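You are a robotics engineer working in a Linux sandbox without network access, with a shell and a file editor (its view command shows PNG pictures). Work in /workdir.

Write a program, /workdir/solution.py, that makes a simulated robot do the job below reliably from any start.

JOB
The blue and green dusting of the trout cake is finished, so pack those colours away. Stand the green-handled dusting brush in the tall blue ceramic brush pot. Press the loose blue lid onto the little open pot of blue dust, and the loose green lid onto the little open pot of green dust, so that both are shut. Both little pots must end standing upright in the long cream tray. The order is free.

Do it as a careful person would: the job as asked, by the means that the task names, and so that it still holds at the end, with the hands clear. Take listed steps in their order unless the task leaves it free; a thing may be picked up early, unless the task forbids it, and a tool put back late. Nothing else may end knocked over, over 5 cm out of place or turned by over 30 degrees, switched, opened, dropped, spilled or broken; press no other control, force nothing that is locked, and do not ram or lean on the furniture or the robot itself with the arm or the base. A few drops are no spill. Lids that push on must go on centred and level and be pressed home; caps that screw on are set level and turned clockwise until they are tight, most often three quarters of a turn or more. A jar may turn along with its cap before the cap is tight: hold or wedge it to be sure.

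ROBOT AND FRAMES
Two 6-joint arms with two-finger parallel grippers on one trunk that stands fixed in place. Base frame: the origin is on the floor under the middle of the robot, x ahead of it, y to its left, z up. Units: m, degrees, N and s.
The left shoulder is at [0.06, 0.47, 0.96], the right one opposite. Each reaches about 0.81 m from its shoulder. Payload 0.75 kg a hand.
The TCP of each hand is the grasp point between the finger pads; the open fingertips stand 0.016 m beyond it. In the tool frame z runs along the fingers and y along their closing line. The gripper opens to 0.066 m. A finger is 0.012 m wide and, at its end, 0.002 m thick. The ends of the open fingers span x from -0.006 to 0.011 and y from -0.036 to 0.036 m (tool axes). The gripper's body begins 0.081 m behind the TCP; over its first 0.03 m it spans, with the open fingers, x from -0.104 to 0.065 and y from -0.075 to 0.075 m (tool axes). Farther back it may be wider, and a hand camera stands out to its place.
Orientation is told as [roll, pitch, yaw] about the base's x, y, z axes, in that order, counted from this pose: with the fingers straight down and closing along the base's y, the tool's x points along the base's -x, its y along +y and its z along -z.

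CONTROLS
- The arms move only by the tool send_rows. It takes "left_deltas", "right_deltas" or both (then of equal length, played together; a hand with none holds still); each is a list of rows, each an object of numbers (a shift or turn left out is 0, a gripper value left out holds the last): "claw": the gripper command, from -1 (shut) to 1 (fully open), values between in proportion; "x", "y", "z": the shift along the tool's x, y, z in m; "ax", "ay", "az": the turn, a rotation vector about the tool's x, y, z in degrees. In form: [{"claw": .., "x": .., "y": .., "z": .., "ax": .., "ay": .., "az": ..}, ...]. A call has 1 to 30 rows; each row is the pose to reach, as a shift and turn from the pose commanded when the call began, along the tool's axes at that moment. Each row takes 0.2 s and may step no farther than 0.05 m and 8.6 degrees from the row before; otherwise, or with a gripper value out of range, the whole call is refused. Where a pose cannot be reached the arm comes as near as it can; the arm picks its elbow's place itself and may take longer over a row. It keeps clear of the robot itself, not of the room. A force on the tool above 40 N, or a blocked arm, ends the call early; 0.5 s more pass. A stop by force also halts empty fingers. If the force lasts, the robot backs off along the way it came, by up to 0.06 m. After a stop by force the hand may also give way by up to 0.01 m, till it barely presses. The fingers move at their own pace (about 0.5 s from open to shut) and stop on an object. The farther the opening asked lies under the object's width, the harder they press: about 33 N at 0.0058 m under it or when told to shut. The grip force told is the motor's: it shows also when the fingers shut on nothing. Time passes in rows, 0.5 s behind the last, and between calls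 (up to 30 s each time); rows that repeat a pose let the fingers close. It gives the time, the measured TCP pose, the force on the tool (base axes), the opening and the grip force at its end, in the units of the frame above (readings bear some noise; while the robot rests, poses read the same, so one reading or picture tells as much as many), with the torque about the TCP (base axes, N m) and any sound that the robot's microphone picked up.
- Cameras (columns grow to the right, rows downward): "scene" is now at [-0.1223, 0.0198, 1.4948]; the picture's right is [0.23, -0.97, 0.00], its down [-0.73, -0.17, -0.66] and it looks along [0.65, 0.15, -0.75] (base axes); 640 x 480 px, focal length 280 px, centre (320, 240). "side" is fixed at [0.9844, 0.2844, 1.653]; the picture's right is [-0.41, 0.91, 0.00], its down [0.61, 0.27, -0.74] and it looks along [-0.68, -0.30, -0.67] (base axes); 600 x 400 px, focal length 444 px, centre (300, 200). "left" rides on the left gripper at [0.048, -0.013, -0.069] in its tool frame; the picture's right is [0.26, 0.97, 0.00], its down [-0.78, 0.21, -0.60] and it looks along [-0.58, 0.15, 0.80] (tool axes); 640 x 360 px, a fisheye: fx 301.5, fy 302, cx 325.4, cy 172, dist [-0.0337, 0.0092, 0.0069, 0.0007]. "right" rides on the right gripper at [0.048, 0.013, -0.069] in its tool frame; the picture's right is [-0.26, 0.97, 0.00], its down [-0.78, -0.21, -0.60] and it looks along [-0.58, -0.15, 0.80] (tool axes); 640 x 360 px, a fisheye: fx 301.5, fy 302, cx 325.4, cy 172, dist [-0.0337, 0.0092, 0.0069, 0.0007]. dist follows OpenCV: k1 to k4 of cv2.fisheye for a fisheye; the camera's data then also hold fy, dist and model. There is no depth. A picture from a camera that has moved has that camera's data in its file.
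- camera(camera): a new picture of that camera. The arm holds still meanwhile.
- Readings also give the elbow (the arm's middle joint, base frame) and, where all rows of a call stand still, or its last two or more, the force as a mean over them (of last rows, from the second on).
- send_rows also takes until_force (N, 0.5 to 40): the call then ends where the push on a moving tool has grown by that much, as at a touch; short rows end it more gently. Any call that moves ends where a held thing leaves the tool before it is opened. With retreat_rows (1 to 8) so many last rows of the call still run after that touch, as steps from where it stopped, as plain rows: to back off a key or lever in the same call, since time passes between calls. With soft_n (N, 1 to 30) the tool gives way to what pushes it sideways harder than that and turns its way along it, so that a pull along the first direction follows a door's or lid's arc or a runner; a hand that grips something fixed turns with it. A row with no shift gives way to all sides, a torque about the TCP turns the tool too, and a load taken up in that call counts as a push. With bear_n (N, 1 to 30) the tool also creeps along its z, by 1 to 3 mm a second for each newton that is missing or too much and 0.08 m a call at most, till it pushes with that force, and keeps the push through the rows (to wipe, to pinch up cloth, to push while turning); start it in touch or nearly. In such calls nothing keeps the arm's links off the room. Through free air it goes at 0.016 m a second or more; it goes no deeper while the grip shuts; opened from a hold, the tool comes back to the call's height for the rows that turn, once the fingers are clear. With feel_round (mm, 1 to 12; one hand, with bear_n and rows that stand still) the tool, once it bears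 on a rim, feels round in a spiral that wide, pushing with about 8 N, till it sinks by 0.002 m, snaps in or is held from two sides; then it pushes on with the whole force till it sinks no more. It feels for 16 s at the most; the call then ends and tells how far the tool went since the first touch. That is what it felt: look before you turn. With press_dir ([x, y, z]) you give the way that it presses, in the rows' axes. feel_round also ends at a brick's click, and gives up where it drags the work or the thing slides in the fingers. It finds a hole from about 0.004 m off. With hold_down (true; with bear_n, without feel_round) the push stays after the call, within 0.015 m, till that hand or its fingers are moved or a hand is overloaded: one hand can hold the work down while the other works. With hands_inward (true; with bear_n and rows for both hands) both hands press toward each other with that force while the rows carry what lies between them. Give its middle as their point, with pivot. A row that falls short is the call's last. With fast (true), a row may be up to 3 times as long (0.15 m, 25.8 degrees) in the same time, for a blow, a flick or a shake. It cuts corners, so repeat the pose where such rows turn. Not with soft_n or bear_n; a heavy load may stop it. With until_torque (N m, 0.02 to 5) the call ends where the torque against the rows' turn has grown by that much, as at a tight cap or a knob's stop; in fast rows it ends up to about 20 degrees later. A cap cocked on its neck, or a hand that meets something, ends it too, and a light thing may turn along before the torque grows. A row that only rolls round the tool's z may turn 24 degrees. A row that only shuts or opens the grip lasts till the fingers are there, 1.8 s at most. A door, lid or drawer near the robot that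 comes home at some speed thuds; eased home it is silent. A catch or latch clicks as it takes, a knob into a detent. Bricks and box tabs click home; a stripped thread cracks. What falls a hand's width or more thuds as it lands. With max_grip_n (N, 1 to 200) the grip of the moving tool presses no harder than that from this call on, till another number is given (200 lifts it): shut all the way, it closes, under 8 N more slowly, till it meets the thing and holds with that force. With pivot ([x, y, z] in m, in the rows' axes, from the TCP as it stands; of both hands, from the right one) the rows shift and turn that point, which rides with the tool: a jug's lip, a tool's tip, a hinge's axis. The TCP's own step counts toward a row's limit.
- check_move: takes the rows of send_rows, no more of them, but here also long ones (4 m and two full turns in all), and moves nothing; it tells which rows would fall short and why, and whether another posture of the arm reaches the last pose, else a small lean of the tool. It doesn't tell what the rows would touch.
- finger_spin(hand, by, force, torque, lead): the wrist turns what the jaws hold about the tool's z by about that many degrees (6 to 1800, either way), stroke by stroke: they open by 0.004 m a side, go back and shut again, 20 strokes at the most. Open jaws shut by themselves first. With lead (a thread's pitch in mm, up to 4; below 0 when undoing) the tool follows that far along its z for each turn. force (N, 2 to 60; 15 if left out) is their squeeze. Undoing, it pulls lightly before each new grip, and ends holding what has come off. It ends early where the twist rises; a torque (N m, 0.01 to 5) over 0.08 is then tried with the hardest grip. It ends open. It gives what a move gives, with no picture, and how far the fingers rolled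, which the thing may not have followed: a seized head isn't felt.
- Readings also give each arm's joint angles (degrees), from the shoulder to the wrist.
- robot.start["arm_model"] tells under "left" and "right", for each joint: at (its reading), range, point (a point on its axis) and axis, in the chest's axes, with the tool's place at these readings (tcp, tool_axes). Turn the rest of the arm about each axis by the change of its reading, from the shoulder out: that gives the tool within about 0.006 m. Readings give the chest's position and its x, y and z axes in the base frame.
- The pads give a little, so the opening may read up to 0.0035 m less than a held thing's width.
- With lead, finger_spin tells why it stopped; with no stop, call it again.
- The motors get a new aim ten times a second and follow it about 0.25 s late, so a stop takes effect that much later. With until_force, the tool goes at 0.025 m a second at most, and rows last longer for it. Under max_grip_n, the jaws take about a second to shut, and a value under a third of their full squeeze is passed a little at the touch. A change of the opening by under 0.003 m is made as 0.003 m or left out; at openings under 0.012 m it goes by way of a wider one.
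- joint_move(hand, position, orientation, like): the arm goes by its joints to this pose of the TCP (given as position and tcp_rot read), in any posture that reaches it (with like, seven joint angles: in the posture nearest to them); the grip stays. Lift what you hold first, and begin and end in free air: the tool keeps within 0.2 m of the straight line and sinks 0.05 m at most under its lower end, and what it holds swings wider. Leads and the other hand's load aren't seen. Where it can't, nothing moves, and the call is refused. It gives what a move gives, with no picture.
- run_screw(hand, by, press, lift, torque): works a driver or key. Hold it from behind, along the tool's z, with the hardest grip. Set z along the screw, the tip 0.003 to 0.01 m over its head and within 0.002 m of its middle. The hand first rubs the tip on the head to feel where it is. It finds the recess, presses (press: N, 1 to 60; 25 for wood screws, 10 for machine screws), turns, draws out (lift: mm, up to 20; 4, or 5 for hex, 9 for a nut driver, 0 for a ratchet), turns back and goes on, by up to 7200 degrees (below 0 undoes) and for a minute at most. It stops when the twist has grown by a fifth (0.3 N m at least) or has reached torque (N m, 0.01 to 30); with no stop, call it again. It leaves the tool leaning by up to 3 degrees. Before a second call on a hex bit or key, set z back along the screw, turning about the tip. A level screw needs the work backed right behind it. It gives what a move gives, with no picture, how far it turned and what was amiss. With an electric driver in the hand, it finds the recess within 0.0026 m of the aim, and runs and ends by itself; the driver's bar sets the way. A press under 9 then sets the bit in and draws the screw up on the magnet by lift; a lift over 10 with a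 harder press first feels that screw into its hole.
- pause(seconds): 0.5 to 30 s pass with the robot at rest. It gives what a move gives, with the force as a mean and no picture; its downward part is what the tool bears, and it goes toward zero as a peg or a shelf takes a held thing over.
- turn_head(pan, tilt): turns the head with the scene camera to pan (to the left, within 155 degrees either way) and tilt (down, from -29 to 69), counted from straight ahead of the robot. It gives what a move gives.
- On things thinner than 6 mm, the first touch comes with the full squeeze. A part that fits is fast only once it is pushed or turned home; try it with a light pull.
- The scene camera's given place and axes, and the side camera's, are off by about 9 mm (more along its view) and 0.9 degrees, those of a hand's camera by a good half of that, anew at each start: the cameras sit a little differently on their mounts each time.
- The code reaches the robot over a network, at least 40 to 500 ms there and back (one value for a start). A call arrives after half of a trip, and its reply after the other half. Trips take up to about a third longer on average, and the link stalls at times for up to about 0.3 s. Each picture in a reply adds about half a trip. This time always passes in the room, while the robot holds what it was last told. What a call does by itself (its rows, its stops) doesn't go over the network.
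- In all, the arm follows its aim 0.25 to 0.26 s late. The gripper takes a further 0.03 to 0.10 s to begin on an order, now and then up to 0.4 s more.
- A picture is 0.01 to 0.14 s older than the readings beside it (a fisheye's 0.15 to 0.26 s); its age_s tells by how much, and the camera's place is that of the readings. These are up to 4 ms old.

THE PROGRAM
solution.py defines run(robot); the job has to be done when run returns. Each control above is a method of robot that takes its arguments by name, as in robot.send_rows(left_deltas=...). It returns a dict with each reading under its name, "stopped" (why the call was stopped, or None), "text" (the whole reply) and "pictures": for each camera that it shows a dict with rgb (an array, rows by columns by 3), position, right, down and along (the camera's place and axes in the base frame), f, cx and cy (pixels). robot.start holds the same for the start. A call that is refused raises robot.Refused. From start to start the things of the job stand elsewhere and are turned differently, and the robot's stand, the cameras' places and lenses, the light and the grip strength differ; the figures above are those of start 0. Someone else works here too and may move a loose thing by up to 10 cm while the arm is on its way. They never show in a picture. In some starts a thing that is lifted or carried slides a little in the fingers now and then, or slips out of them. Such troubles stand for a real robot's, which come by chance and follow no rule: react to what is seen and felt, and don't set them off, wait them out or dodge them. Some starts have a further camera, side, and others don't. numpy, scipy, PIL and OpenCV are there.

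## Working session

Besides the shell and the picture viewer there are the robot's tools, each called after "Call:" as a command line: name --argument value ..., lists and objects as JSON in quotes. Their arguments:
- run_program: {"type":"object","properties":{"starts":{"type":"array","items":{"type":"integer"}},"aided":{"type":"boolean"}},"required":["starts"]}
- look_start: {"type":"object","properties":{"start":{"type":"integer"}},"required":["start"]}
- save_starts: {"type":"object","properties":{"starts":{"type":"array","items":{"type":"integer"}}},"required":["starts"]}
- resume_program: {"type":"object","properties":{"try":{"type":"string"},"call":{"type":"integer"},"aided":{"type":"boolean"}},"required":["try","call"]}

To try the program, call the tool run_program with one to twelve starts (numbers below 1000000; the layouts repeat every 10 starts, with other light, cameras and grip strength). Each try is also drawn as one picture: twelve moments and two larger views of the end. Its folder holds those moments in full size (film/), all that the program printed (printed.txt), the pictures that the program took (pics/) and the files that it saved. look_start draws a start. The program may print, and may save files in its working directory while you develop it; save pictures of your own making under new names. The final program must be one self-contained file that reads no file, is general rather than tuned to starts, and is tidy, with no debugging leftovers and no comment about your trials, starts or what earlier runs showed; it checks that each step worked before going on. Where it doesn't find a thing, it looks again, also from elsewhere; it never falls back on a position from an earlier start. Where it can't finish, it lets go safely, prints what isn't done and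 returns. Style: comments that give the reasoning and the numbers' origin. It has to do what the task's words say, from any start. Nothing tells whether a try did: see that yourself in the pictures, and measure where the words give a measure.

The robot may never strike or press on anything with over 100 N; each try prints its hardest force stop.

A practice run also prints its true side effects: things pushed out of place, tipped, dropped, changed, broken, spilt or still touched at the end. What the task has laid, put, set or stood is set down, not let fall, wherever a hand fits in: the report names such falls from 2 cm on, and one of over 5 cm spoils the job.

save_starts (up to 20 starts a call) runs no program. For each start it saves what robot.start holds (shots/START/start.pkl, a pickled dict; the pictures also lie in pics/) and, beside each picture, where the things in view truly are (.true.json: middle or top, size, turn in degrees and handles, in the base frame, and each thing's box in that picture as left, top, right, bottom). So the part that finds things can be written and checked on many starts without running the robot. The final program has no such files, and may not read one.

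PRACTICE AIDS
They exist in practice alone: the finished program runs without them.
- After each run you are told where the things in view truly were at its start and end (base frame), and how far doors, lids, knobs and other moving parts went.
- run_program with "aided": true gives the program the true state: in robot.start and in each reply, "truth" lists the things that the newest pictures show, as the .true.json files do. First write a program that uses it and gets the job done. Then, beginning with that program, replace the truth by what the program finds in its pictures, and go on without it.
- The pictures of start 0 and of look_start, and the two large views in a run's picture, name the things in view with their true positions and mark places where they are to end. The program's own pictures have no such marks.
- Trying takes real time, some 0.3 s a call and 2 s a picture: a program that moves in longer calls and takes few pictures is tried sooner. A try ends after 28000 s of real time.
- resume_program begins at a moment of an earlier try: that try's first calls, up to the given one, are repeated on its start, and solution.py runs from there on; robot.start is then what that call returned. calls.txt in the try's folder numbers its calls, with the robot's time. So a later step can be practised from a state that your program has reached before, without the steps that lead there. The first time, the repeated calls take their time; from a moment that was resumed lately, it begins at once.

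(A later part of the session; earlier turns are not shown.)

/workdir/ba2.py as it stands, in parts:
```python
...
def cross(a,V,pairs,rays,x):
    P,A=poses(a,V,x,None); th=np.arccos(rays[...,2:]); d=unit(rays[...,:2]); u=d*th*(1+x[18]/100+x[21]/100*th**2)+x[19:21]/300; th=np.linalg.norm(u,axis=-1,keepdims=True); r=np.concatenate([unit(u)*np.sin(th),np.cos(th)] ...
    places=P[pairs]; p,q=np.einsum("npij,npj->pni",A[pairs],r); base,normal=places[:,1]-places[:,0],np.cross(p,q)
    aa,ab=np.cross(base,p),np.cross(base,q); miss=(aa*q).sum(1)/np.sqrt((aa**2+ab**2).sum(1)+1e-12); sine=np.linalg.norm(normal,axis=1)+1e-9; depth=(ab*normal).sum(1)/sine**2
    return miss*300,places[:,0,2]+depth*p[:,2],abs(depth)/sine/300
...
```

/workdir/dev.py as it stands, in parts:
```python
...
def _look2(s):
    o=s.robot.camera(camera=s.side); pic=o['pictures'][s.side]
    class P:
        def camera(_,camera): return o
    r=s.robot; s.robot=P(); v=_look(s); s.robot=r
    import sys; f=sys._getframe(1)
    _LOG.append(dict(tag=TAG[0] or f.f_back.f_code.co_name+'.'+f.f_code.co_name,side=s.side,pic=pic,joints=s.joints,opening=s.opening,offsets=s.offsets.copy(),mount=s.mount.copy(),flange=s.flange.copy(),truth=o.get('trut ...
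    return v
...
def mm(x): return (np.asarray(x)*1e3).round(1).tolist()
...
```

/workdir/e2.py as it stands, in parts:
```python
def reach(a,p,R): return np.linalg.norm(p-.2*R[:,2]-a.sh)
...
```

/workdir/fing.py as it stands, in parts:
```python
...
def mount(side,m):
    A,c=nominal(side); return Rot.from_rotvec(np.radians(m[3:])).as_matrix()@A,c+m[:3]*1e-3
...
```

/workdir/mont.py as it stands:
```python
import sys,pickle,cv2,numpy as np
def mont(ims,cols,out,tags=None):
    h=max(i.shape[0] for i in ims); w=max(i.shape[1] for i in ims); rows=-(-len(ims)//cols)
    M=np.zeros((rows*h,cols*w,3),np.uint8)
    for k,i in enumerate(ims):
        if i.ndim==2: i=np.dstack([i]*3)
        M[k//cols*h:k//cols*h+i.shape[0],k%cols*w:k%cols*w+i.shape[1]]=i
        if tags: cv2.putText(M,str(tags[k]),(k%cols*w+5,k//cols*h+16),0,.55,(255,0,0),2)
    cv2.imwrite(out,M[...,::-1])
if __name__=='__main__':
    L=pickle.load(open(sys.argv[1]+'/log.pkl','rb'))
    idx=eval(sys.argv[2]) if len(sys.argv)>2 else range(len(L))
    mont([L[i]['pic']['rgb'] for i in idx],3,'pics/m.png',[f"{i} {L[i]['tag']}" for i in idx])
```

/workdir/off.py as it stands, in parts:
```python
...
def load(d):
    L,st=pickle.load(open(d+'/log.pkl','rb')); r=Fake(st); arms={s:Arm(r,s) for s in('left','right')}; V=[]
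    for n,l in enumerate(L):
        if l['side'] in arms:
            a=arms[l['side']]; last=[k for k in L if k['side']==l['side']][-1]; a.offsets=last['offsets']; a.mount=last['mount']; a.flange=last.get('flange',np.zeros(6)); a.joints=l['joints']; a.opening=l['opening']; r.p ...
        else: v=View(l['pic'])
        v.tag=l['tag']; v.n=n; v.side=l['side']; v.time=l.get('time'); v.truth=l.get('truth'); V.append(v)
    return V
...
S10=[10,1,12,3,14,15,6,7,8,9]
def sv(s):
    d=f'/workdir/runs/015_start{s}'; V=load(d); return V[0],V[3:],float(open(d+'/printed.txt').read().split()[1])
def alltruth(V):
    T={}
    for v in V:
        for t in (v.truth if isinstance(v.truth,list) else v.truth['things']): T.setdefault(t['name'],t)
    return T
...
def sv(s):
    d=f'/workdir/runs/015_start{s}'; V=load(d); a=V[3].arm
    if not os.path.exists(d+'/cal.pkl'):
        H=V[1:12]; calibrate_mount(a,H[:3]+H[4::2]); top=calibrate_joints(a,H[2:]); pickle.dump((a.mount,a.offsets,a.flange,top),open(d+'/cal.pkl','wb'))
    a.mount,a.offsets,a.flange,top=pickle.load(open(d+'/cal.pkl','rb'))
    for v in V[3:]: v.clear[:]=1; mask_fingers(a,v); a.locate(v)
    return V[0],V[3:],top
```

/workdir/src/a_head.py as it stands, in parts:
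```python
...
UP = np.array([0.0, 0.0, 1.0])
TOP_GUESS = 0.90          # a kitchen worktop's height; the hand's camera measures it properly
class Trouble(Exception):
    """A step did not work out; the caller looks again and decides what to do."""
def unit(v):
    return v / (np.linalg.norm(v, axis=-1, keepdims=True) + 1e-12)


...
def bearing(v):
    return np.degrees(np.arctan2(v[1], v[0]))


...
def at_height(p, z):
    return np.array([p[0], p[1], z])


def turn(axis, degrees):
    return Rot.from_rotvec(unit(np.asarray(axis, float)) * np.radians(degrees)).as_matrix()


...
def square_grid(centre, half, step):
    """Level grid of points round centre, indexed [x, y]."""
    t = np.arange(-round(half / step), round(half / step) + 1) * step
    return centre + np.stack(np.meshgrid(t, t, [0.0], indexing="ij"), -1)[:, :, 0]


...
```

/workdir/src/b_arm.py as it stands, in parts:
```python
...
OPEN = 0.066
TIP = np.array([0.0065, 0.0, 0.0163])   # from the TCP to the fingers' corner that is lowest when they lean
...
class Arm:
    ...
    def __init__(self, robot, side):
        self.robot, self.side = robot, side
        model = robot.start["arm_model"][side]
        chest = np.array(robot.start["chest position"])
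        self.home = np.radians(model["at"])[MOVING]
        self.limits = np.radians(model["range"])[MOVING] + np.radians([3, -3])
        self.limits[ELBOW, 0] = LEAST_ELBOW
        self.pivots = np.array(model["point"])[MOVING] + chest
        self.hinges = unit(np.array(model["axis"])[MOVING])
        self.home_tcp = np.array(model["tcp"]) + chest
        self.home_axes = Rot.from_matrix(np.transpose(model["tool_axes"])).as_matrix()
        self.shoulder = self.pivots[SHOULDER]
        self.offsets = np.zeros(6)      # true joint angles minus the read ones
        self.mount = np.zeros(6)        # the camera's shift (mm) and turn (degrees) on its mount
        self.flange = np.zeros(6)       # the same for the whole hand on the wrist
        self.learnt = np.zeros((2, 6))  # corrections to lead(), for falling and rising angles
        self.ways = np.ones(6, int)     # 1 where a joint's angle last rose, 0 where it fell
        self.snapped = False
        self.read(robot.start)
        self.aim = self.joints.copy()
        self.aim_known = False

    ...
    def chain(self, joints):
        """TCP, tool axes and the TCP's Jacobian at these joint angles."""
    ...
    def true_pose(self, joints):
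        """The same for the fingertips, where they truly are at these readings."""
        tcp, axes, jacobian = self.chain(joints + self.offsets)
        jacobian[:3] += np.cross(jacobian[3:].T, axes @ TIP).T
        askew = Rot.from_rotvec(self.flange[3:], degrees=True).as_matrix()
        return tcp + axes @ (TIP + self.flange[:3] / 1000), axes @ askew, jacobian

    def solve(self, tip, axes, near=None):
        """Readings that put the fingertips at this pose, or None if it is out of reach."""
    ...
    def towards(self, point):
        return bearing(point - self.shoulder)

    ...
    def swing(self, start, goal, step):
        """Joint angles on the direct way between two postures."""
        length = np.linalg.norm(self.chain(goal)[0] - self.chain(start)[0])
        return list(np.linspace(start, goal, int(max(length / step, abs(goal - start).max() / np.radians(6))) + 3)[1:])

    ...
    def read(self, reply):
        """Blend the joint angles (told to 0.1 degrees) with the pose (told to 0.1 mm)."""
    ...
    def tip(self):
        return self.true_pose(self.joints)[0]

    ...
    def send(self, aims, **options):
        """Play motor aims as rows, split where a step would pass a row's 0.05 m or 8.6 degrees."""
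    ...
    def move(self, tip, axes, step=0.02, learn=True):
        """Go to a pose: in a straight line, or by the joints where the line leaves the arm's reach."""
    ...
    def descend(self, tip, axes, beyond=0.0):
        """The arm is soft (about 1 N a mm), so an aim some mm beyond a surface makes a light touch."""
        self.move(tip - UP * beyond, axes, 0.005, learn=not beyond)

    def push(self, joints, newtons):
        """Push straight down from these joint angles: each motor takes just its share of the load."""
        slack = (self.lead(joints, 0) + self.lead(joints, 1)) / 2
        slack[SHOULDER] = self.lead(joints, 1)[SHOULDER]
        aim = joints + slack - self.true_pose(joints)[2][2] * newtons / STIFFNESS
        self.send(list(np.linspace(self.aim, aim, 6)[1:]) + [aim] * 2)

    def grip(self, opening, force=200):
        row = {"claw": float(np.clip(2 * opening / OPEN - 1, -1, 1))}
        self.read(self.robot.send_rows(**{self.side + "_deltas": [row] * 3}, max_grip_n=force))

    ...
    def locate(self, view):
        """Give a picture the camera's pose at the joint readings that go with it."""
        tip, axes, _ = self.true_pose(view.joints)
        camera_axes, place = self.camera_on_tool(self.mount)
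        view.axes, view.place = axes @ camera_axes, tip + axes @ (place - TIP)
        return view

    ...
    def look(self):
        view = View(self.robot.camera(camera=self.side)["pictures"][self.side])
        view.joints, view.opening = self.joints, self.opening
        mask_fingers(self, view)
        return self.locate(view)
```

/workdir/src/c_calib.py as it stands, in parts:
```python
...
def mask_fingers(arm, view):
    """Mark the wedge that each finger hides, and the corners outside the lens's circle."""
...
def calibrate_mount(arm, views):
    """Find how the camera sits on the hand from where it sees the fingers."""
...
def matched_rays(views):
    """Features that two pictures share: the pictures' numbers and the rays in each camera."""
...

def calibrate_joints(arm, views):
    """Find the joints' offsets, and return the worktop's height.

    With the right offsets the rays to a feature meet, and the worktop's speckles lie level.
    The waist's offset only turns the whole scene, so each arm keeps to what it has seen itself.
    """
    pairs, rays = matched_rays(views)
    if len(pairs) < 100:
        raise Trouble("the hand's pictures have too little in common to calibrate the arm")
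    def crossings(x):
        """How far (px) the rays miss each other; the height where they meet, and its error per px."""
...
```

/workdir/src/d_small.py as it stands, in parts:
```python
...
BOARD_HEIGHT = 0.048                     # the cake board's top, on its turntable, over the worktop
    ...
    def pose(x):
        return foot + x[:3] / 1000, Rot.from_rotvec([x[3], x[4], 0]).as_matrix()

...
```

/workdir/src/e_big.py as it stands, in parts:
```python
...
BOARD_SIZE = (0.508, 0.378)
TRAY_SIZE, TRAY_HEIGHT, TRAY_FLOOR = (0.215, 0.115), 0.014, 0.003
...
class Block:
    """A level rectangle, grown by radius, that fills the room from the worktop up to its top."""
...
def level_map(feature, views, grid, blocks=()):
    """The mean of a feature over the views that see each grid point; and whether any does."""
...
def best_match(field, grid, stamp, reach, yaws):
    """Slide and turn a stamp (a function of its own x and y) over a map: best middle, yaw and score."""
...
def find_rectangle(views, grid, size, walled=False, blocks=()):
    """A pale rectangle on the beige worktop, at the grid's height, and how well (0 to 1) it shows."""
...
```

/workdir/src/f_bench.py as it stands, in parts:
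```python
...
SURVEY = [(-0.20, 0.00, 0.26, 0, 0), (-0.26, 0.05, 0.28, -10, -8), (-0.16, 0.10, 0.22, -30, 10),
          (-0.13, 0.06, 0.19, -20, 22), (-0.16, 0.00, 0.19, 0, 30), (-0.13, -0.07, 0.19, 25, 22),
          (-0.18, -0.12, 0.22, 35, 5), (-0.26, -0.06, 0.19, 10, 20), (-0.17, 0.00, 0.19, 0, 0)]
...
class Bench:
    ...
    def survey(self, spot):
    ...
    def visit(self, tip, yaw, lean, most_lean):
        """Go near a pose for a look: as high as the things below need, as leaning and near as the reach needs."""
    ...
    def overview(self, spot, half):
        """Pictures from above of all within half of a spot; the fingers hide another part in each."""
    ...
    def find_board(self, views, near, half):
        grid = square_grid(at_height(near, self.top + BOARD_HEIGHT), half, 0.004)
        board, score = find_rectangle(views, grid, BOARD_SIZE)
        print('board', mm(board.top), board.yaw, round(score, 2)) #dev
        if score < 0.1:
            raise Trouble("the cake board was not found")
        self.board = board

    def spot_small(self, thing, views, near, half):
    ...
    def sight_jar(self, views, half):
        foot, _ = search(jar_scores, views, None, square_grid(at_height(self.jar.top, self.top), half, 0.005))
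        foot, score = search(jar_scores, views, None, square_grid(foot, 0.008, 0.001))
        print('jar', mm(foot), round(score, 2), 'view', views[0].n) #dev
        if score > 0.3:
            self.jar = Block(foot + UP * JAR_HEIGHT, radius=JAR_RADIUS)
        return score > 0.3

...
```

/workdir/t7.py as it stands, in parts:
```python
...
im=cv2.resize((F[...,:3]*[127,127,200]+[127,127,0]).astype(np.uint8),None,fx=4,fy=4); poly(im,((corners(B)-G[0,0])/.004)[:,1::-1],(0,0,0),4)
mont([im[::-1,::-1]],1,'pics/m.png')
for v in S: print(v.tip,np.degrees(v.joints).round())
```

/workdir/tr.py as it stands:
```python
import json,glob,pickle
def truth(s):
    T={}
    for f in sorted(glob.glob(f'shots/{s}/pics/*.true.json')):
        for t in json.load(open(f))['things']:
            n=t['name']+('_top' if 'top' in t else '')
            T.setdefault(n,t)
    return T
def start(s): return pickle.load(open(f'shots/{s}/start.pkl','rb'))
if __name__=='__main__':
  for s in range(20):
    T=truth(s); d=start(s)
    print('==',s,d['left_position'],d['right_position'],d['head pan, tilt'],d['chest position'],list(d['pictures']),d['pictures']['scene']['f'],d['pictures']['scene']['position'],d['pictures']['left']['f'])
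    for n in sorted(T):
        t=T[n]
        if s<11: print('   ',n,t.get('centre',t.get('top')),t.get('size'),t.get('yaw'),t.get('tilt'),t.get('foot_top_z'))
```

```bash
cd /workdir && python3 - <<'E'
s=open('src/c_calib.py').read()
a=s.index('def calibrate_joints')
s=s[:a]+'''def crossings(cameras, rays, focal):
    """How far (px) pairs of rays miss each other; the height where they meet, and its error per px."""
    a, b = np.einsum("npij,npj->pni", cameras[..., :3], rays)
    base, normal = cameras[:, 1, :, 3] - cameras[:, 0, :, 3], np.cross(a, b)
    across_a, across_b = np.cross(base, a), np.cross(base, b)
    miss = (across_a * b).sum(1) / np.sqrt((across_a ** 2 + across_b ** 2).sum(1) + 1e-12)
    sine = np.linalg.norm(normal, axis=1) + 1e-9
    depth = (across_b * normal).sum(1) / sine ** 2
    return np.array([miss * focal, cameras[:, 0, 2, 3] + depth * a[:, 2], abs(depth) / sine / focal + 1e-6])


# Sigmas of the six joints' errors and of the hand's two tilts: the lasting part, and the play from
# pose to pose. The waist's offset only turns the whole scene, so each arm keeps to what it saw itself.
OFFSET_SIGMAS = np.radians([0, 0.7, 0.7, 3, 3, 3, 0.2, 0.2])
PLAY_SIGMAS = np.radians([0.04, 0.06, 0.06, 0.1, 0.1, 0.1, 0, 0])


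def calibrate_joints(arm, views):
    """Find the joints' offsets, and return the worktop's height.

    With the right offsets the rays to a feature meet, and the worktop's speckles lie level.
    """
    pairs, rays = matched_rays(views)
    if len(pairs) < 100:
        raise Trouble("the hand's pictures have too little in common to calibrate the arm")
    count, focal = len(views), views[0].focal[0]
    # From the unknowns (in sigmas; the last one is the worktop's height) to each picture's eight errors.
    spread = np.c_[np.tile(np.diag(OFFSET_SIGMAS), (count, 1)), np.diag(np.tile(PLAY_SIGMAS, count)),
                   np.zeros(8 * count)].reshape(count, 8, -1)

    def cameras(errors):
        poses = []
        for view, arm.offsets in zip(views, errors):
            arm.locate(view)
            poses.append(np.c_[view.axes, view.place])
        return np.array(poses)[pairs]

    x = np.zeros(spread.shape[2])
    prior = np.diag(np.r_[np.ones(len(x) - 1), 1e-6])
    for sigma in (20, 10, 5, 3, 2, 1, 0.7, 0.6, 0.5, 0.4, 0.4, 0.4):  # px; Gauss-Newton, ever stricter on outliers
        base = cameras(spread @ x)
        miss, height, error = now = crossings(base, rays, focal)
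        slopes = np.zeros((2, len(pairs), count, 8))
        for joint in range(8):
            nudged = cameras(spread @ x + 1e-6 * np.eye(8)[joint])
            for end in (0, 1):
                mixed = base.copy()
                mixed[:, end] = nudged[:, end]
                slopes[:, np.arange(len(pairs)), pairs[:, end], joint] = (crossings(mixed, rays, focal) - now)[:2] / 1e-6
        slopes = slopes.reshape(2, len(pairs), -1) @ spread.reshape(8 * count, -1)
        slopes[1, :, -1] = -1
        on_top = (abs(miss) < 1.5) & (error < 0.01) & (abs(height - TOP_GUESS) < 0.04) & (sigma < 1)
        if sigma == 0.7:
            if on_top.sum() < 20:
                raise Trouble("the worktop was not found in the hand's pictures")
            counts, levels = np.histogram(height[on_top], 20)
            x[-1] = levels[counts.argmax():][:2].mean()
        on_top &= abs(height - x[-1]) < 0.008 * sigma + error
        misses = np.r_[miss, ((height - x[-1]) / error)[on_top]] / sigma
        slopes = np.r_[slopes[0], (slopes[1] / error[:, None])[on_top]] / sigma
        weighted = slopes.T / (1 + misses ** 2 / 4) ** 2
        x -= np.linalg.solve(weighted @ slopes + prior, weighted @ misses + prior @ x)
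    cameras(spread @ x)
    arm.offsets = OFFSET_SIGMAS * x[:8]
    return x[-1]

'''
open('src/c_calib.py','w').write(s)
s=open('src/b_arm.py').read()
s=s.replace('''        self.offsets = np.zeros(6)      # true joint angles minus the read ones
''','''        self.offsets = np.zeros(8)      # true joint angles minus the read ones; the hand's tilts on the wrist
''').replace('''        self.flange = np.zeros(6)       # the same for the whole hand on the wrist
''','').replace("self.chain(joints + self.offsets)","self.chain(joints + self.offsets[:6])").replace('''        askew = Rot.from_rotvec(self.flange[3:], degrees=True).as_matrix()
        return tcp + axes @ (TIP + self.flange[:3] / 1000), axes @ askew, jacobian
''','''        return tcp + axes @ TIP, axes @ Rot.from_rotvec([*self.offsets[6:], 0]).as_matrix(), jacobian
''')
open('src/b_arm.py','w').write(s)
s=open('dev.py').read().replace(",flange=s.flange.copy()",""); open('dev.py','w').write(s)
s=open('off.py').read().replace("a.offsets=last['offsets']","a.offsets=np.r_[last['offsets'],0,0][:8]"); open('off.py','w').write(s)
E
rm runs/015*/cal.pkl
cat > t8.py <<'E'
from off import *
for s in S10:
    t0=time.time(); h,V,top=sv(s); a=V[0].arm; tt=alltruth(V)['pot tray']['top'][2]-.003
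    print(s,np.degrees(a.offsets).round(2),mm(top-tt),round(time.time()-t0,1))
    if len(V)>9: top=calibrate_joints(a,V); print('  ',np.degrees(a.offsets).round(2),mm(top-tt))
V=load('runs/017_start0'); S=V[6:15]; a=S[0].arm; print(calibrate_joints(a,S),np.degrees(a.offsets).round(2))
E
python3 t8.py
```

```text
10 [ 0.    0.14  0.05  5.62 -0.71  1.87  0.18 -0.19] -1.6 2.1
   [ 0.   -0.01  0.29  5.6  -0.83  1.95  0.19 -0.12] -2.1
1 [ 0.    0.15 -0.14 -0.3  -0.1   4.3   0.25 -0.06] -0.0 2.1
12 [ 0.   -0.12  0.31  0.73 -0.27 -3.24  0.06  0.06] -2.0 2.3
3 [ 0.    0.17  0.04 -2.68 -0.9  -0.28  0.21 -0.01] -1.2 2.1
   [ 0.    0.16  0.07 -2.7  -0.9  -0.2   0.25 -0.08] -2.0
14 [ 0.    0.44 -0.32 -1.91  0.69 -2.81  0.15 -0.16] -0.4 2.1
   [ 0.    0.38 -0.22 -1.9   0.69 -2.9   0.17 -0.14] -0.9
15 [ 0.    0.3  -0.51 -0.13  1.25 -0.62  0.22  0.02] -0.7 2.1
6 [ 0.    0.35 -0.04 -6.23 -1.48 -1.45  0.23 -0.16] -3.3 2.0
   [ 0.    0.39 -0.07 -6.24 -1.43 -1.59  0.23 -0.13] -3.3
7 [ 0.    0.4  -0.53 -2.78 -1.44 -1.02  0.24 -0.08] -0.6 2.1
8 [ 0.    0.12  0.26  1.96 -2.47  0.32 -0.01 -0.19] -0.8 2.0
9 [ 0.   -0.12 -0.07 -2.21 -0.4   1.6   0.09  0.07] 1.4 1.9
   [ 0.    0.02 -0.1  -2.13 -0.29  1.59  0.18 -0.04] -0.4
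0.8905694927777474 [ 0.    0.34  0.41  5.31 -1.02  1.86  0.65 -0.13]
```

```bash
cd /workdir && cat > t8.py <<'E'
import off
from off import *
V=load('runs/017_start0'); S=V[6:15]; a=S[0].arm
src=open('src/c_calib.py').read(); src=src[src.index('def calibrate_joints'):]
src=src.replace("        x -= np","        print(sigma,len(miss),np.median(abs(miss)).round(2),on_top.sum(),x[-1].round(4),np.degrees(OFFSET_SIGMAS*x[:8]).round(2),np.histogram(height[(abs(miss)<1.5)&(error<.01)],np.arange(.87,.93,.004))[0]); off.dbg=(base,rays,miss,height,error,on_top)\n        x -= np")
exec(src); calibrate_joints(a,S)
E
python3 t8.py
```

```text
20 2089 6.03 0 0.0 [0. 0. 0. 0. 0. 0. 0. 0.] [0 0 2 1 5 9 6 5 7 4 6 1 0 1 0]
10 2089 1.44 0 0.0 [ 0.   -0.22  0.3   4.17 -1.04  1.43 -0.05 -0.06] [ 5 24 26 24 33 54 37 26  6  2  2  2  4  1  4]
5 2089 0.91 0 0.0 [ 0.   -0.14  0.54  4.88 -1.27  1.58  0.04 -0.14] [  0   6  19  45  41 102  45  29   8   6   2   3   2   6   4]
3 2089 0.69 0 0.0 [ 0.   -0.1   0.55  5.08 -1.2   1.62  0.14 -0.19] [  0   2   5  29  82 129  92  26  12   2   2   1   6   1   9]
2 2089 0.58 0 0.0 [ 0.   -0.08  0.5   5.19 -1.14  1.67  0.25 -0.21] [  0   1   1   9  79 193  92  26   7   1   1   2   4   3   7]
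1 2089 0.52 0 0.0 [ 0.    0.    0.47  5.28 -1.11  1.71  0.35 -0.21] [  0   0   2   3  54 271  62  12   7   2   1   3   3   2   7]
0.7 2089 0.41 411 0.8902 [ 0.    0.23  0.42  5.38 -1.08  1.75  0.5  -0.18] [  0   0   3   3  64 320  16   7   2   2   1   3   3   5   6]
0.6 2089 0.37 413 0.8903 [ 0.    0.28  0.47  5.39 -1.08  1.79  0.58 -0.13] [  0   0   3   2 113 287   8   1   3   1   1   2   3   6   9]
0.5 2089 0.36 413 0.8904 [ 0.    0.31  0.46  5.37 -1.06  1.81  0.61 -0.12] [  0   0   3   2 127 276   6   1   2   1   1   2   4   7  11]
0.4 2089 0.35 412 0.8904 [ 0.    0.32  0.44  5.35 -1.04  1.83  0.63 -0.12] [  0   0   3   2 114 289   6   1   2   1   1   2   4   6  12]
0.4 2089 0.34 412 0.8905 [ 0.    0.33  0.43  5.32 -1.04  1.85  0.64 -0.12] [  0   0   2   3 100 303   6   1   2   1   1   2   3   7  12]
0.4 2089 0.33 412 0.8906 [ 0.    0.33  0.42  5.31 -1.03  1.86  0.64 -0.13] [  0   0   2   3  94 309   6   1   2   1   1   2   3   7  12]
```

```bash
cd /workdir && cat > t8.py <<'E'
import off
from off import *
src=open('src/c_calib.py').read(); src=src[src.index('def calibrate_joints'):]
src=src.replace("    return x[-1]","    off.dbg=(x,pairs,rays,miss,height,error,on_top); return x[-1]")
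exec(src)
for d,sl in(('011',slice(2,11)),('013',slice(2,11)),('017',slice(6,15))):
    V=load(f'runs/{d}_start0'); S=V[sl]; a=S[0].arm
    print(d,calibrate_joints(a,S),np.degrees(a.offsets).round(2),a.mount.round(2),len(off.dbg[1]),np.median(abs(off.dbg[3])))
x,pairs,rays,miss,height,error,on=off.dbg
print(np.degrees(x[8:-1].reshape(-1,8)*PLAY_SIGMAS).round(2))
for i in range(9): k=(pairs==i).any(1); print(i,k.sum(),np.median(abs(miss[k])).round(2),(k&on).sum())
W=S+V[15:21]; print(calibrate_joints(a,W),np.degrees(a.offsets).round(2),np.median(abs(off.dbg[3])))
mont([v.rgb[::-1,::-1] for v in S],3,'pics/m.png')
E
python3 t8.py
```

```text
Traceback (most recent call last):
  File "/workdir/t8.py", line 7, in <module>
    V=load(f'runs/{d}_start0'); S=V[sl]; a=S[0].arm
                                           ~^^^
IndexError: list index out of range
```

View /workdir/pics/m.png

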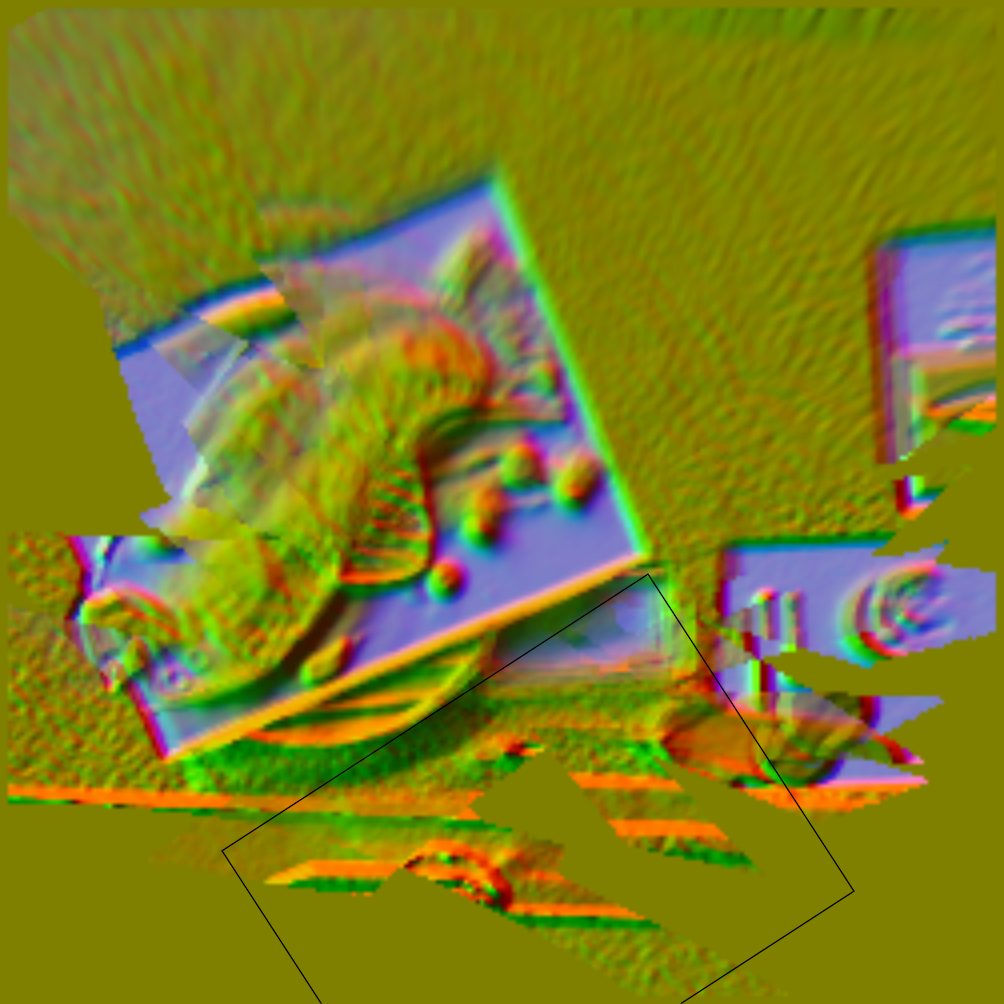

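```bash
cd /workdir && sed -i "s/('011',slice(2,11)),//" t8.py && python3 t8.py
```

```text
Traceback (most recent call last):
  File "/workdir/t8.py", line 7, in <module>
    V=load(f'runs/{d}_start0'); S=V[sl]; a=S[0].arm
                                           ~^^^
IndexError: list index out of range
```

```bash
cd /workdir && ls -la runs/*_start0/log.pkl | awk '{print $5,$9}'; sed -i "s/('013',slice(2,11)),/('009',slice(2,11)),/" t8.py && python3 t8.py
```

```text
9084782 runs/003_start0/log.pkl
33335110 runs/004_start0/log.pkl
9727638 runs/007_start0/log.pkl
18756429 runs/008_start0/log.pkl
22923630 runs/009_start0/log.pkl
25010010 runs/010_start0/log.pkl
5570 runs/011_start0/log.pkl
5570 runs/012_start0/log.pkl
5570 runs/013_start0/log.pkl
5549118 runs/016_start0/log.pkl
70364377 runs/017_start0/log.pkl
009 0.8990407141480781 [ 0.    0.16 -0.21  5.6  -0.49  2.13  0.1   0.05] [-1.14  0.13 -9.72 -0.07 -0.16 -0.59] 2285 0.25560454908882724
017 0.8905694927777474 [ 0.    0.34  0.41  5.31 -1.02  1.86  0.65 -0.13] [-1.82  0.75 -8.9  -0.22  0.07 -0.62] 2089 0.33443595682261457
[[-0.01 -0.1  -0.03 -0.01  0.14 -0.09  0.    0.  ]
 [-0.    0.19 -0.07 -0.07 -0.45 -0.04  0.    0.  ]
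 [-0.05 -0.21  0.02  0.1   0.4   0.09  0.    0.  ]
 [ 0.03  0.08 -0.04 -0.22  0.14 -0.3   0.    0.  ]
 [-0.07  0.19 -0.01 -0.2  -0.07 -0.07  0.    0.  ]
 [ 0.01  0.04  0.    0.11 -0.1  -0.11  0.    0.  ]
 [-0.04  0.11 -0.04 -0.11 -0.26 -0.17  0.    0.  ]
 [-0.01 -0.09  0.13  0.24  0.09  0.4   0.    0.  ]
 [ 0.13 -0.22  0.03  0.17  0.11  0.29  0.    0.  ]]
0 560 0.3 114
1 474 0.28 120
2 348 0.35 60
3 371 0.53 7
4 501 0.4 28
5 355 0.42 22
6 478 0.25 202
7 505 0.27 197
8 586 0.36 74
0.8913097978891367 [ 0.    0.54  0.2   5.3  -0.98  2.02  0.55 -0.18] 1.2923729164537383
```

```bash
cd /workdir && python3 - <<'E'
def sub(f,*pairs):
    s=open(f).read()
    for a,b in zip(pairs[::2],pairs[1::2]):
        assert s.count(a)==1,(f,a,s.count(a)); s=s.replace(a,b)
    open(f,'w').write(s)
open('ed.py','w').write('''def sub(f,*pairs):
    f=__import__('glob').glob('/workdir/src/'+f+'_*.py')[0] if len(f)==1 else f
    s=open(f).read()
    for a,b in zip(pairs[::2],pairs[1::2]):
        if isinstance(a,tuple):
            i=s.index(a[0]); j=s.index(a[1],i) if a[1] else len(s); s=s[:i]+b+s[j:]
        else:
            assert s.count(a)==1,(f,a,s.count(a)); s=s.replace(a,b)
    open(f,'w').write(s)
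''')
E
python3 - <<'E'
from ed import sub
sub('b',('    def swing(','    # Readings'),'''    def swing(self, start, goal, step):
        """Joint angles on the direct way between two postures."""
        length = np.linalg.norm(self.chain(goal)[0] - self.chain(start)[0])
        return [start + (goal - start) * share for share in shares(length / step, abs(goal - start).max())]

''',
'''        count = int(max(np.linalg.norm(tip - at) / step, np.linalg.norm(swing) / np.radians(6))) + 1
        path = []
        for share in np.r_[np.arange(1, count), count - 0.4, count - 0.1, count] / count:
''','''        path = []
        for share in shares(np.linalg.norm(tip - at) / step, np.linalg.norm(swing)):
''',
'''    def line(self, tip, axes, step, start=None):
        """Joint angles along the straight way to a pose, slowing towards its end; None if out of reach."""
        joints = self.joints if start is None else start
''','''    def line(self, tip, axes, step):
        """Joint angles along the straight way to a pose; None if out of reach."""
        joints = self.joints
''',
'def poised(axes):','''def shares(steps, radians):
    """Parts of a way, in at least so many steps of at most 6 degrees, slowing towards its end."""
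    count = int(max(steps, np.degrees(radians) / 6)) + 1
    return np.r_[np.arange(1, count), count - 0.4, count - 0.1, count] / count


def poised(axes):''',
'''        self.send(aims)
''','''        self.send(aims + [aim] * 2)  # the hand's pictures are 0.25 s old, so it must have rested that long
''',
('    def descend(','    def push('),'''    def descend(self, tip, axes, beyond=0.0):
        """The arm is soft (about 1 N a mm), so an aim some mm beyond a surface makes a light touch."""
        self.move(tip - UP * beyond, axes, 0.005, learn=not beyond)

    def touch_down(self, tip, axes):
        """Descend to a pose and on, by up to 10 mm, until the hand stays behind its aim."""
        for beyond in np.arange(0.001, 0.011, 0.0018):
            self.descend(tip, axes, beyond)
            print('   touch', mm(self.tip - tip), mm(beyond)) #dev
            if self.tip[2] - tip[2] + beyond > 0.0014:
                return
        raise Trouble("there is no surface where one was seen")

''')
sub('e',('def find_rectangle','def jar_scores'),'''def find_rectangle(views, grid, size, walled=False, blocks=(), yaws=np.arange(0, 180, 2)):
    """A pale rectangle on the beige worktop, at the grid's height, and how well (0 to 1) it shows."""
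    shape, step = Block(np.zeros(3), size=size), grid[1, 0, 0] - grid[0, 0, 0]

    def edges_paleness_grooves(log, seen):
        blue = cv2.GaussianBlur(log[..., 2], (0, 0), 0.6)
        slope = np.dstack(np.gradient(blue))
        slope /= np.maximum(np.linalg.norm(slope, axis=2, keepdims=True), 0.06 if walled else 0.15)
        pale = (blue - np.percentile(blue[seen], 40)) / 0.25 - 0.4  # most of what is seen is worktop
        groove = ndimage.black_tophat(log.mean(2), 5) / 0.08 - 0.3
        return np.dstack([slope, pale.clip(0, 1), groove.clip(0, 1)])

    def stamp(points):
        # Hidden parts don't count; parts in sight that lack their edge count against. The tray is
        # told from a paper's corner by being pale inside only, and by the shade on its walls.
        beside = shape.beside(points)
        bands = np.clip(1 - abs(beside) / step, 0, 1), beside < -0.02, abs(beside - 0.015) < 0.007, abs(beside) < 0.014
        line, inside, outside, wall = (band / band.sum() for band in bands)
        return np.dstack([unit(-np.dstack(np.gradient(beside))) * line[..., None], walled * (0.6 * inside - outside),
                          walled * 2 * wall, -0.1 * line - walled * (0.6 * inside + 0.5 * line)])

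    field = level_map(edges_paleness_grooves, views, grid, blocks)
    middle, yaw, score = best_match(field, grid, stamp, np.hypot(*size) / 2 + 0.022, yaws)
    return Block(middle, yaw, size), score


''')
sub('d','''    shifts = square_grid(np.zeros(3), leeway, 0.0007).reshape(-1, 1, 3)
''','''    rises = np.arange(-round(2000 * height), round(2000 * height) + 1) / 1000
    shifts = (square_grid(np.zeros(3), leeway, 0.0007)[..., None, :] + rises[:, None] * UP).reshape(-1, 1, 3)
''')
sub('f',('    def survey(','    # Room to move'),'''    def survey(self, spot):
        """Calibrate the arm and get a first idea of where everything is."""
        arm, ahead = self.arm, self.arm.towards(spot)
        fingers, views = [], []
        for *place, yaw, lean in SURVEY:
            self.visit(at_height(spot, self.top) + turn(UP, ahead) @ place, ahead + yaw, lean, lean)
            if not views:
                for opening in (0.02, 0.045, OPEN):
                    arm.grip(opening)
                    fingers.append(arm.look())
            views.append(arm.look())
        views += self.overview(self.jar.top, 0.15) + self.overview((self.jar.top + spot) / 2, 0.1)
        calibrate_mount(arm, fingers + views[2::2])
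        for view in views:
            mask_fingers(arm, view)
        self.top = calibrate_joints(arm, views)
        print('top', self.top, arm.side, np.degrees(arm.offsets).round(1), arm.mount.round(1)) #dev
        self.survey_views = views
        self.find_board(views, spot)
        self.sight_jar(views, 0.1)
        self.sight_tray(views, spot, 0.25)
        for thing in [*self.pots.values(), *self.lids.values()]:
            foot, score = self.spot_small(thing, views, spot, 0.2)
            if score > 0.35:
                thing.foot, thing.seen = foot, True

''',
('    def find_board(','    def spot_small('),'''    def find_board(self, views, near):
        """Coarsely at first, since its far edges may seem to lie a centimetre off."""
        near = at_height(near, self.top + BOARD_HEIGHT)
        board, score = find_rectangle(views, square_grid(near, 0.56, 0.008), BOARD_SIZE)
        print('board', mm(board.top), board.yaw, round(score, 2)) #dev
        if score < 0.15:
            raise Trouble("the cake board was not found")
        self.board, score = find_rectangle(views, square_grid((near + board.top) / 2, 0.27, 0.003), BOARD_SIZE,
                                       yaws=board.yaw + np.arange(-4, 5))
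        print('board', mm(self.board.top), self.board.yaw, round(score, 2)) #dev

''',
'''thing.outline, foot, 0.007)''','''thing.outline, foot, 0.007, 0.002)''',
('    def locate_tray(','    def sight_jar('),'''    def sight_tray(self, views, near, half):
        grid = square_grid(at_height(near, self.top + TRAY_HEIGHT), half + 0.12, 0.003)
        tray, score = find_rectangle(views, grid, TRAY_SIZE, True, [self.board, self.jar])
        print('tray', mm(tray.top), tray.yaw, round(score, 2), 'view', views[0].n) #dev
        if score > 0.2:
            self.tray = tray
        return score > 0.2

    def locate_tray(self):
        near = self.tray.top if self.tray else self.pots["blue"].foot
        for half in (0.12, 0.2, 0.3):
            views = self.overview(near, half)
            self.find_board(views, near)
            if self.sight_tray(views, near, half):
                return
        raise Trouble("the tray was not found")

''')
sub('g','''        arm.descend(thing.foot + UP * height, axes, 0 if height else 0.001)
''','''        (arm.descend if height else arm.touch_down)(thing.foot + UP * height, axes)
''','arm.descend(pot.foot - at_tray @ self.held, at_tray, 0.003)','arm.touch_down(pot.foot - at_tray @ self.held, at_tray)',
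'arm.descend(grip, grasp, 0.001)','arm.touch_down(grip, grasp)','''    packer.sight_jar(packer.survey_views, 0.1)
''','','''    return (blue + green) / 2, jar''','''    robot.turn_head(pan=float(bearing(blue + jar)), tilt=45)
    return (blue + green) / 2, jar''')
E
./mk
```

```text
1425 solution.py
```

Call:
run_program --starts '[0]' --aided true

```text
start 0: the program ran to its end; ended at 513 s after 303 calls; force stops 0; side effects: none; picture: runs/018_start0/film.png
truly, at the start (base frame, m): dusting brush middle [0.377, 0.164, 0.906], turned 2.0 degrees; brush pot middle [0.38, 0.027, 0.952], turned 89.0 degrees; blue dust pot middle [0.619, 0.192, 0.962], turned 56.0 degrees; pot tray top [0.512, 0.162, 0.902], turned -84.0 degrees; green dust pot middle [0.582, 0.278, 0.962], turned 30.0 degrees; pink dust pot middle [0.401, -0.248, 0.914], turned 109.0 degrees; green pot lid middle [0.531, 0.311, 0.95], turned 89.0 degrees; pot tray middle [0.512, 0.162, 0.906], turned -84.0 degrees; work sheet middle [0.481, -0.224, 0.9], its own corners [[0.638, -0.415, 0.9], [0.614, -0.015, 0.9], [0.324, -0.033, 0.899], [0.348, -0.432, 0.9]], 100% lying open; trout cake middle [0.618, 0.427, 0.987], turned 114.0 degrees; wooden turntable middle [0.583, 0.45, 0.926], turned to -0.0 degrees (shut 0.0, open 360.0); mixing dish middle [0.536, -0.209, 0.907], turned 89.0 degrees; blue pot lid middle [0.641, 0.24, 0.95], turned 89.0 degrees; cake board middle [0.63, 0.429, 0.941], turned 114.0 degrees
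truly, at the end (base frame, m): dusting brush middle [0.398, 0.018, 0.997], turned -139.0 degrees; brush pot middle [0.38, 0.027, 0.952], turned 89.0 degrees; blue dust pot middle [0.493, 0.173, 0.918], turned 52.0 degrees; pot tray top [0.512, 0.162, 0.902], turned -84.0 degrees; green dust pot middle [0.485, 0.23, 0.918], turned 29.0 degrees; trout cake middle [0.62, 0.43, 0.987], turned 120.0 degrees; pink dust pot middle [0.401, -0.248, 0.914], turned 109.0 degrees; wooden turntable middle [0.583, 0.45, 0.926], turned to 5.4 degrees (shut 0.0, open 360.0); green pot lid middle [0.485, 0.23, 0.931], turned 45.0 degrees; cake board middle [0.632, 0.433, 0.941], turned 120.0 degrees; work sheet middle [0.481, -0.224, 0.9], its own corners [[0.638, -0.415, 0.9], [0.614, -0.015, 0.9], [0.324, -0.033, 0.899], [0.348, -0.432, 0.9]], 100% lying open; blue pot lid middle [0.493, 0.173, 0.931], turned 67.0 degrees; mixing dish middle [0.536, -0.209, 0.907], turned 89.0 degrees
truly, parts that move: wooden turntable turns from 0 (shut) to 360 (open) degrees: -0 at the start, -0 to 5.7 on the way, 5.4 at the end
, 0.4, -0.4, 0.9, 0.2] F [-10.0, 5.0, 12.0] w 0.032 33.0
press 20 t 372.8 [-2.3, 0.0, -2.0] D [-0.0, 2.4, 0.8, -0.3, 1.3, 0.2] F [-9.0, 4.0, 17.0] w 0.032 33.2 heard: snap
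== stow blue 378.5
board [629.0, 408.0, 946.8] 118.5 0.41
board [631.0, 411.0, 946.8] 118.0 0.36
tray [501.0, 144.0, 912.8] 94.5 0.6 view 80
  spot the blue shut pot 0.03 [630.7, 171.8, 946.8] 0.8
  fit the blue shut pot [633.0, 172.6, 946.0] 0.85 view 83
plan [0.0205, 0.0, -27.4221, -36.6151, 31.0, 0.01, 0.01] [484.1, 154.7, 920.8]
take the blue shut pot [-0.4, 0.0, -0.0] 0.83 view 86
down t 410.2 [0.5, 0.9, 19.8] D [-0.1, -0.3, -0.4, 0.3, -0.1, -0.1] F [4.0, -2.0, 6.0] w 0.043 0.0
grip t 411.6 [0.0, 0.0, 0.0] D [-0.1, -0.3, -0.4, 0.3, -0.1, -0.1] F [0.0, -1.0, 5.0] w 0.0322 33.2
held [10.1, -0.1, 17.1] 0.72 view 87
held [9.7, -0.0, 17.6] [-0.018  0.006  1.   ] 0.86 view 88
held [10.2, -0.3, 17.1] [-0.018  0.011  1.   ] 0.7 view 89
   touch [0.7, 0.1, 0.5] 1.0
set t 420.8 [0.7, 0.1, 0.5] D [-0.1, -0.1, -0.3, 0.3, 0.0, -0.2] F [1.0, -2.0, 6.0] w 0.0322 33.2
     TRUE lid-pot [0.0, 0.0, 13.0] 0 pot [0.493, 0.173, 0.918] 0 5.4
  spot the blue shut pot 0.03 [484.1, 154.7, 901.8] 0.7
  fit the blue shut pot [484.7, 155.0, 901.8] 0.74 view 90
== stand_brush 434.3
jar [371.0, 11.0, 898.8] 0.54 view 93
in jar [np.int64(0), np.int64(0), np.int64(0)] view 93
brush [369.0, 52.5, 903.8] 90.0 0.92
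brush [367.0, 50.5, 903.8] 90.0 0.92 view 96
   touch [0.1, 0.1, 0.6] 1.0
down t 473.0 [0.1, 0.1, 0.6] D [0.2, 0.1, 0.0, 0.3, -0.4, -0.2] F [4.0, 0.0, 11.0] w 0.0342 1.2
grip t 474.4 [0.0, 0.0, 0.0] D [0.1, 0.1, -0.1, -0.1, -0.4, -0.0] F [1.0, -0.0, 10.0] w 0.0095 33.2
     q [ 32.   7. 110.  28.  51. -79.]
     TRUE {'name': 'dusting brush', 'centre': [0.377, 0.165, 0.926], 'size': [0.021, 0.02, 0.205], 'yaw': 2.0, 'tilt': 92, 'foot_top_z': [0.912, 0.94]} [0.38, 0.027, 0.952]
     q [  64.   15.   65.  -34.   60. -143.]
     TRUE {'name': 'dusting brush', 'centre': [0.397, 0.018, 1.12], 'size': [0.021, 0.02, 0.205], 'yaw': -123.0, 'tilt': 170, 'foot_top_z': [1.017, 1.223]} [0.38, 0.027, 0.952]
in t 489.5 [-0.0, -0.1, -0.9] D [0.1, -0.3, 0.1, -0.3, -0.6, 0.2] F [1.0, -2.0, 6.0] w 0.0094 32.9
     q [  65.   15.   88.  -45.   43. -126.]
     TRUE {'name': 'dusting brush', 'centre': [0.388, 0.023, 1.008], 'size': [0.021, 0.02, 0.205], 'yaw': -123.0, 'tilt': 171, 'foot_top_z': [0.905, 1.111]} [0.38, 0.027, 0.952]
jar [367.0, 9.0, 898.8] 0.5 view 103
in jar [np.int64(0), np.int64(608), np.int64(572)] view 103
```

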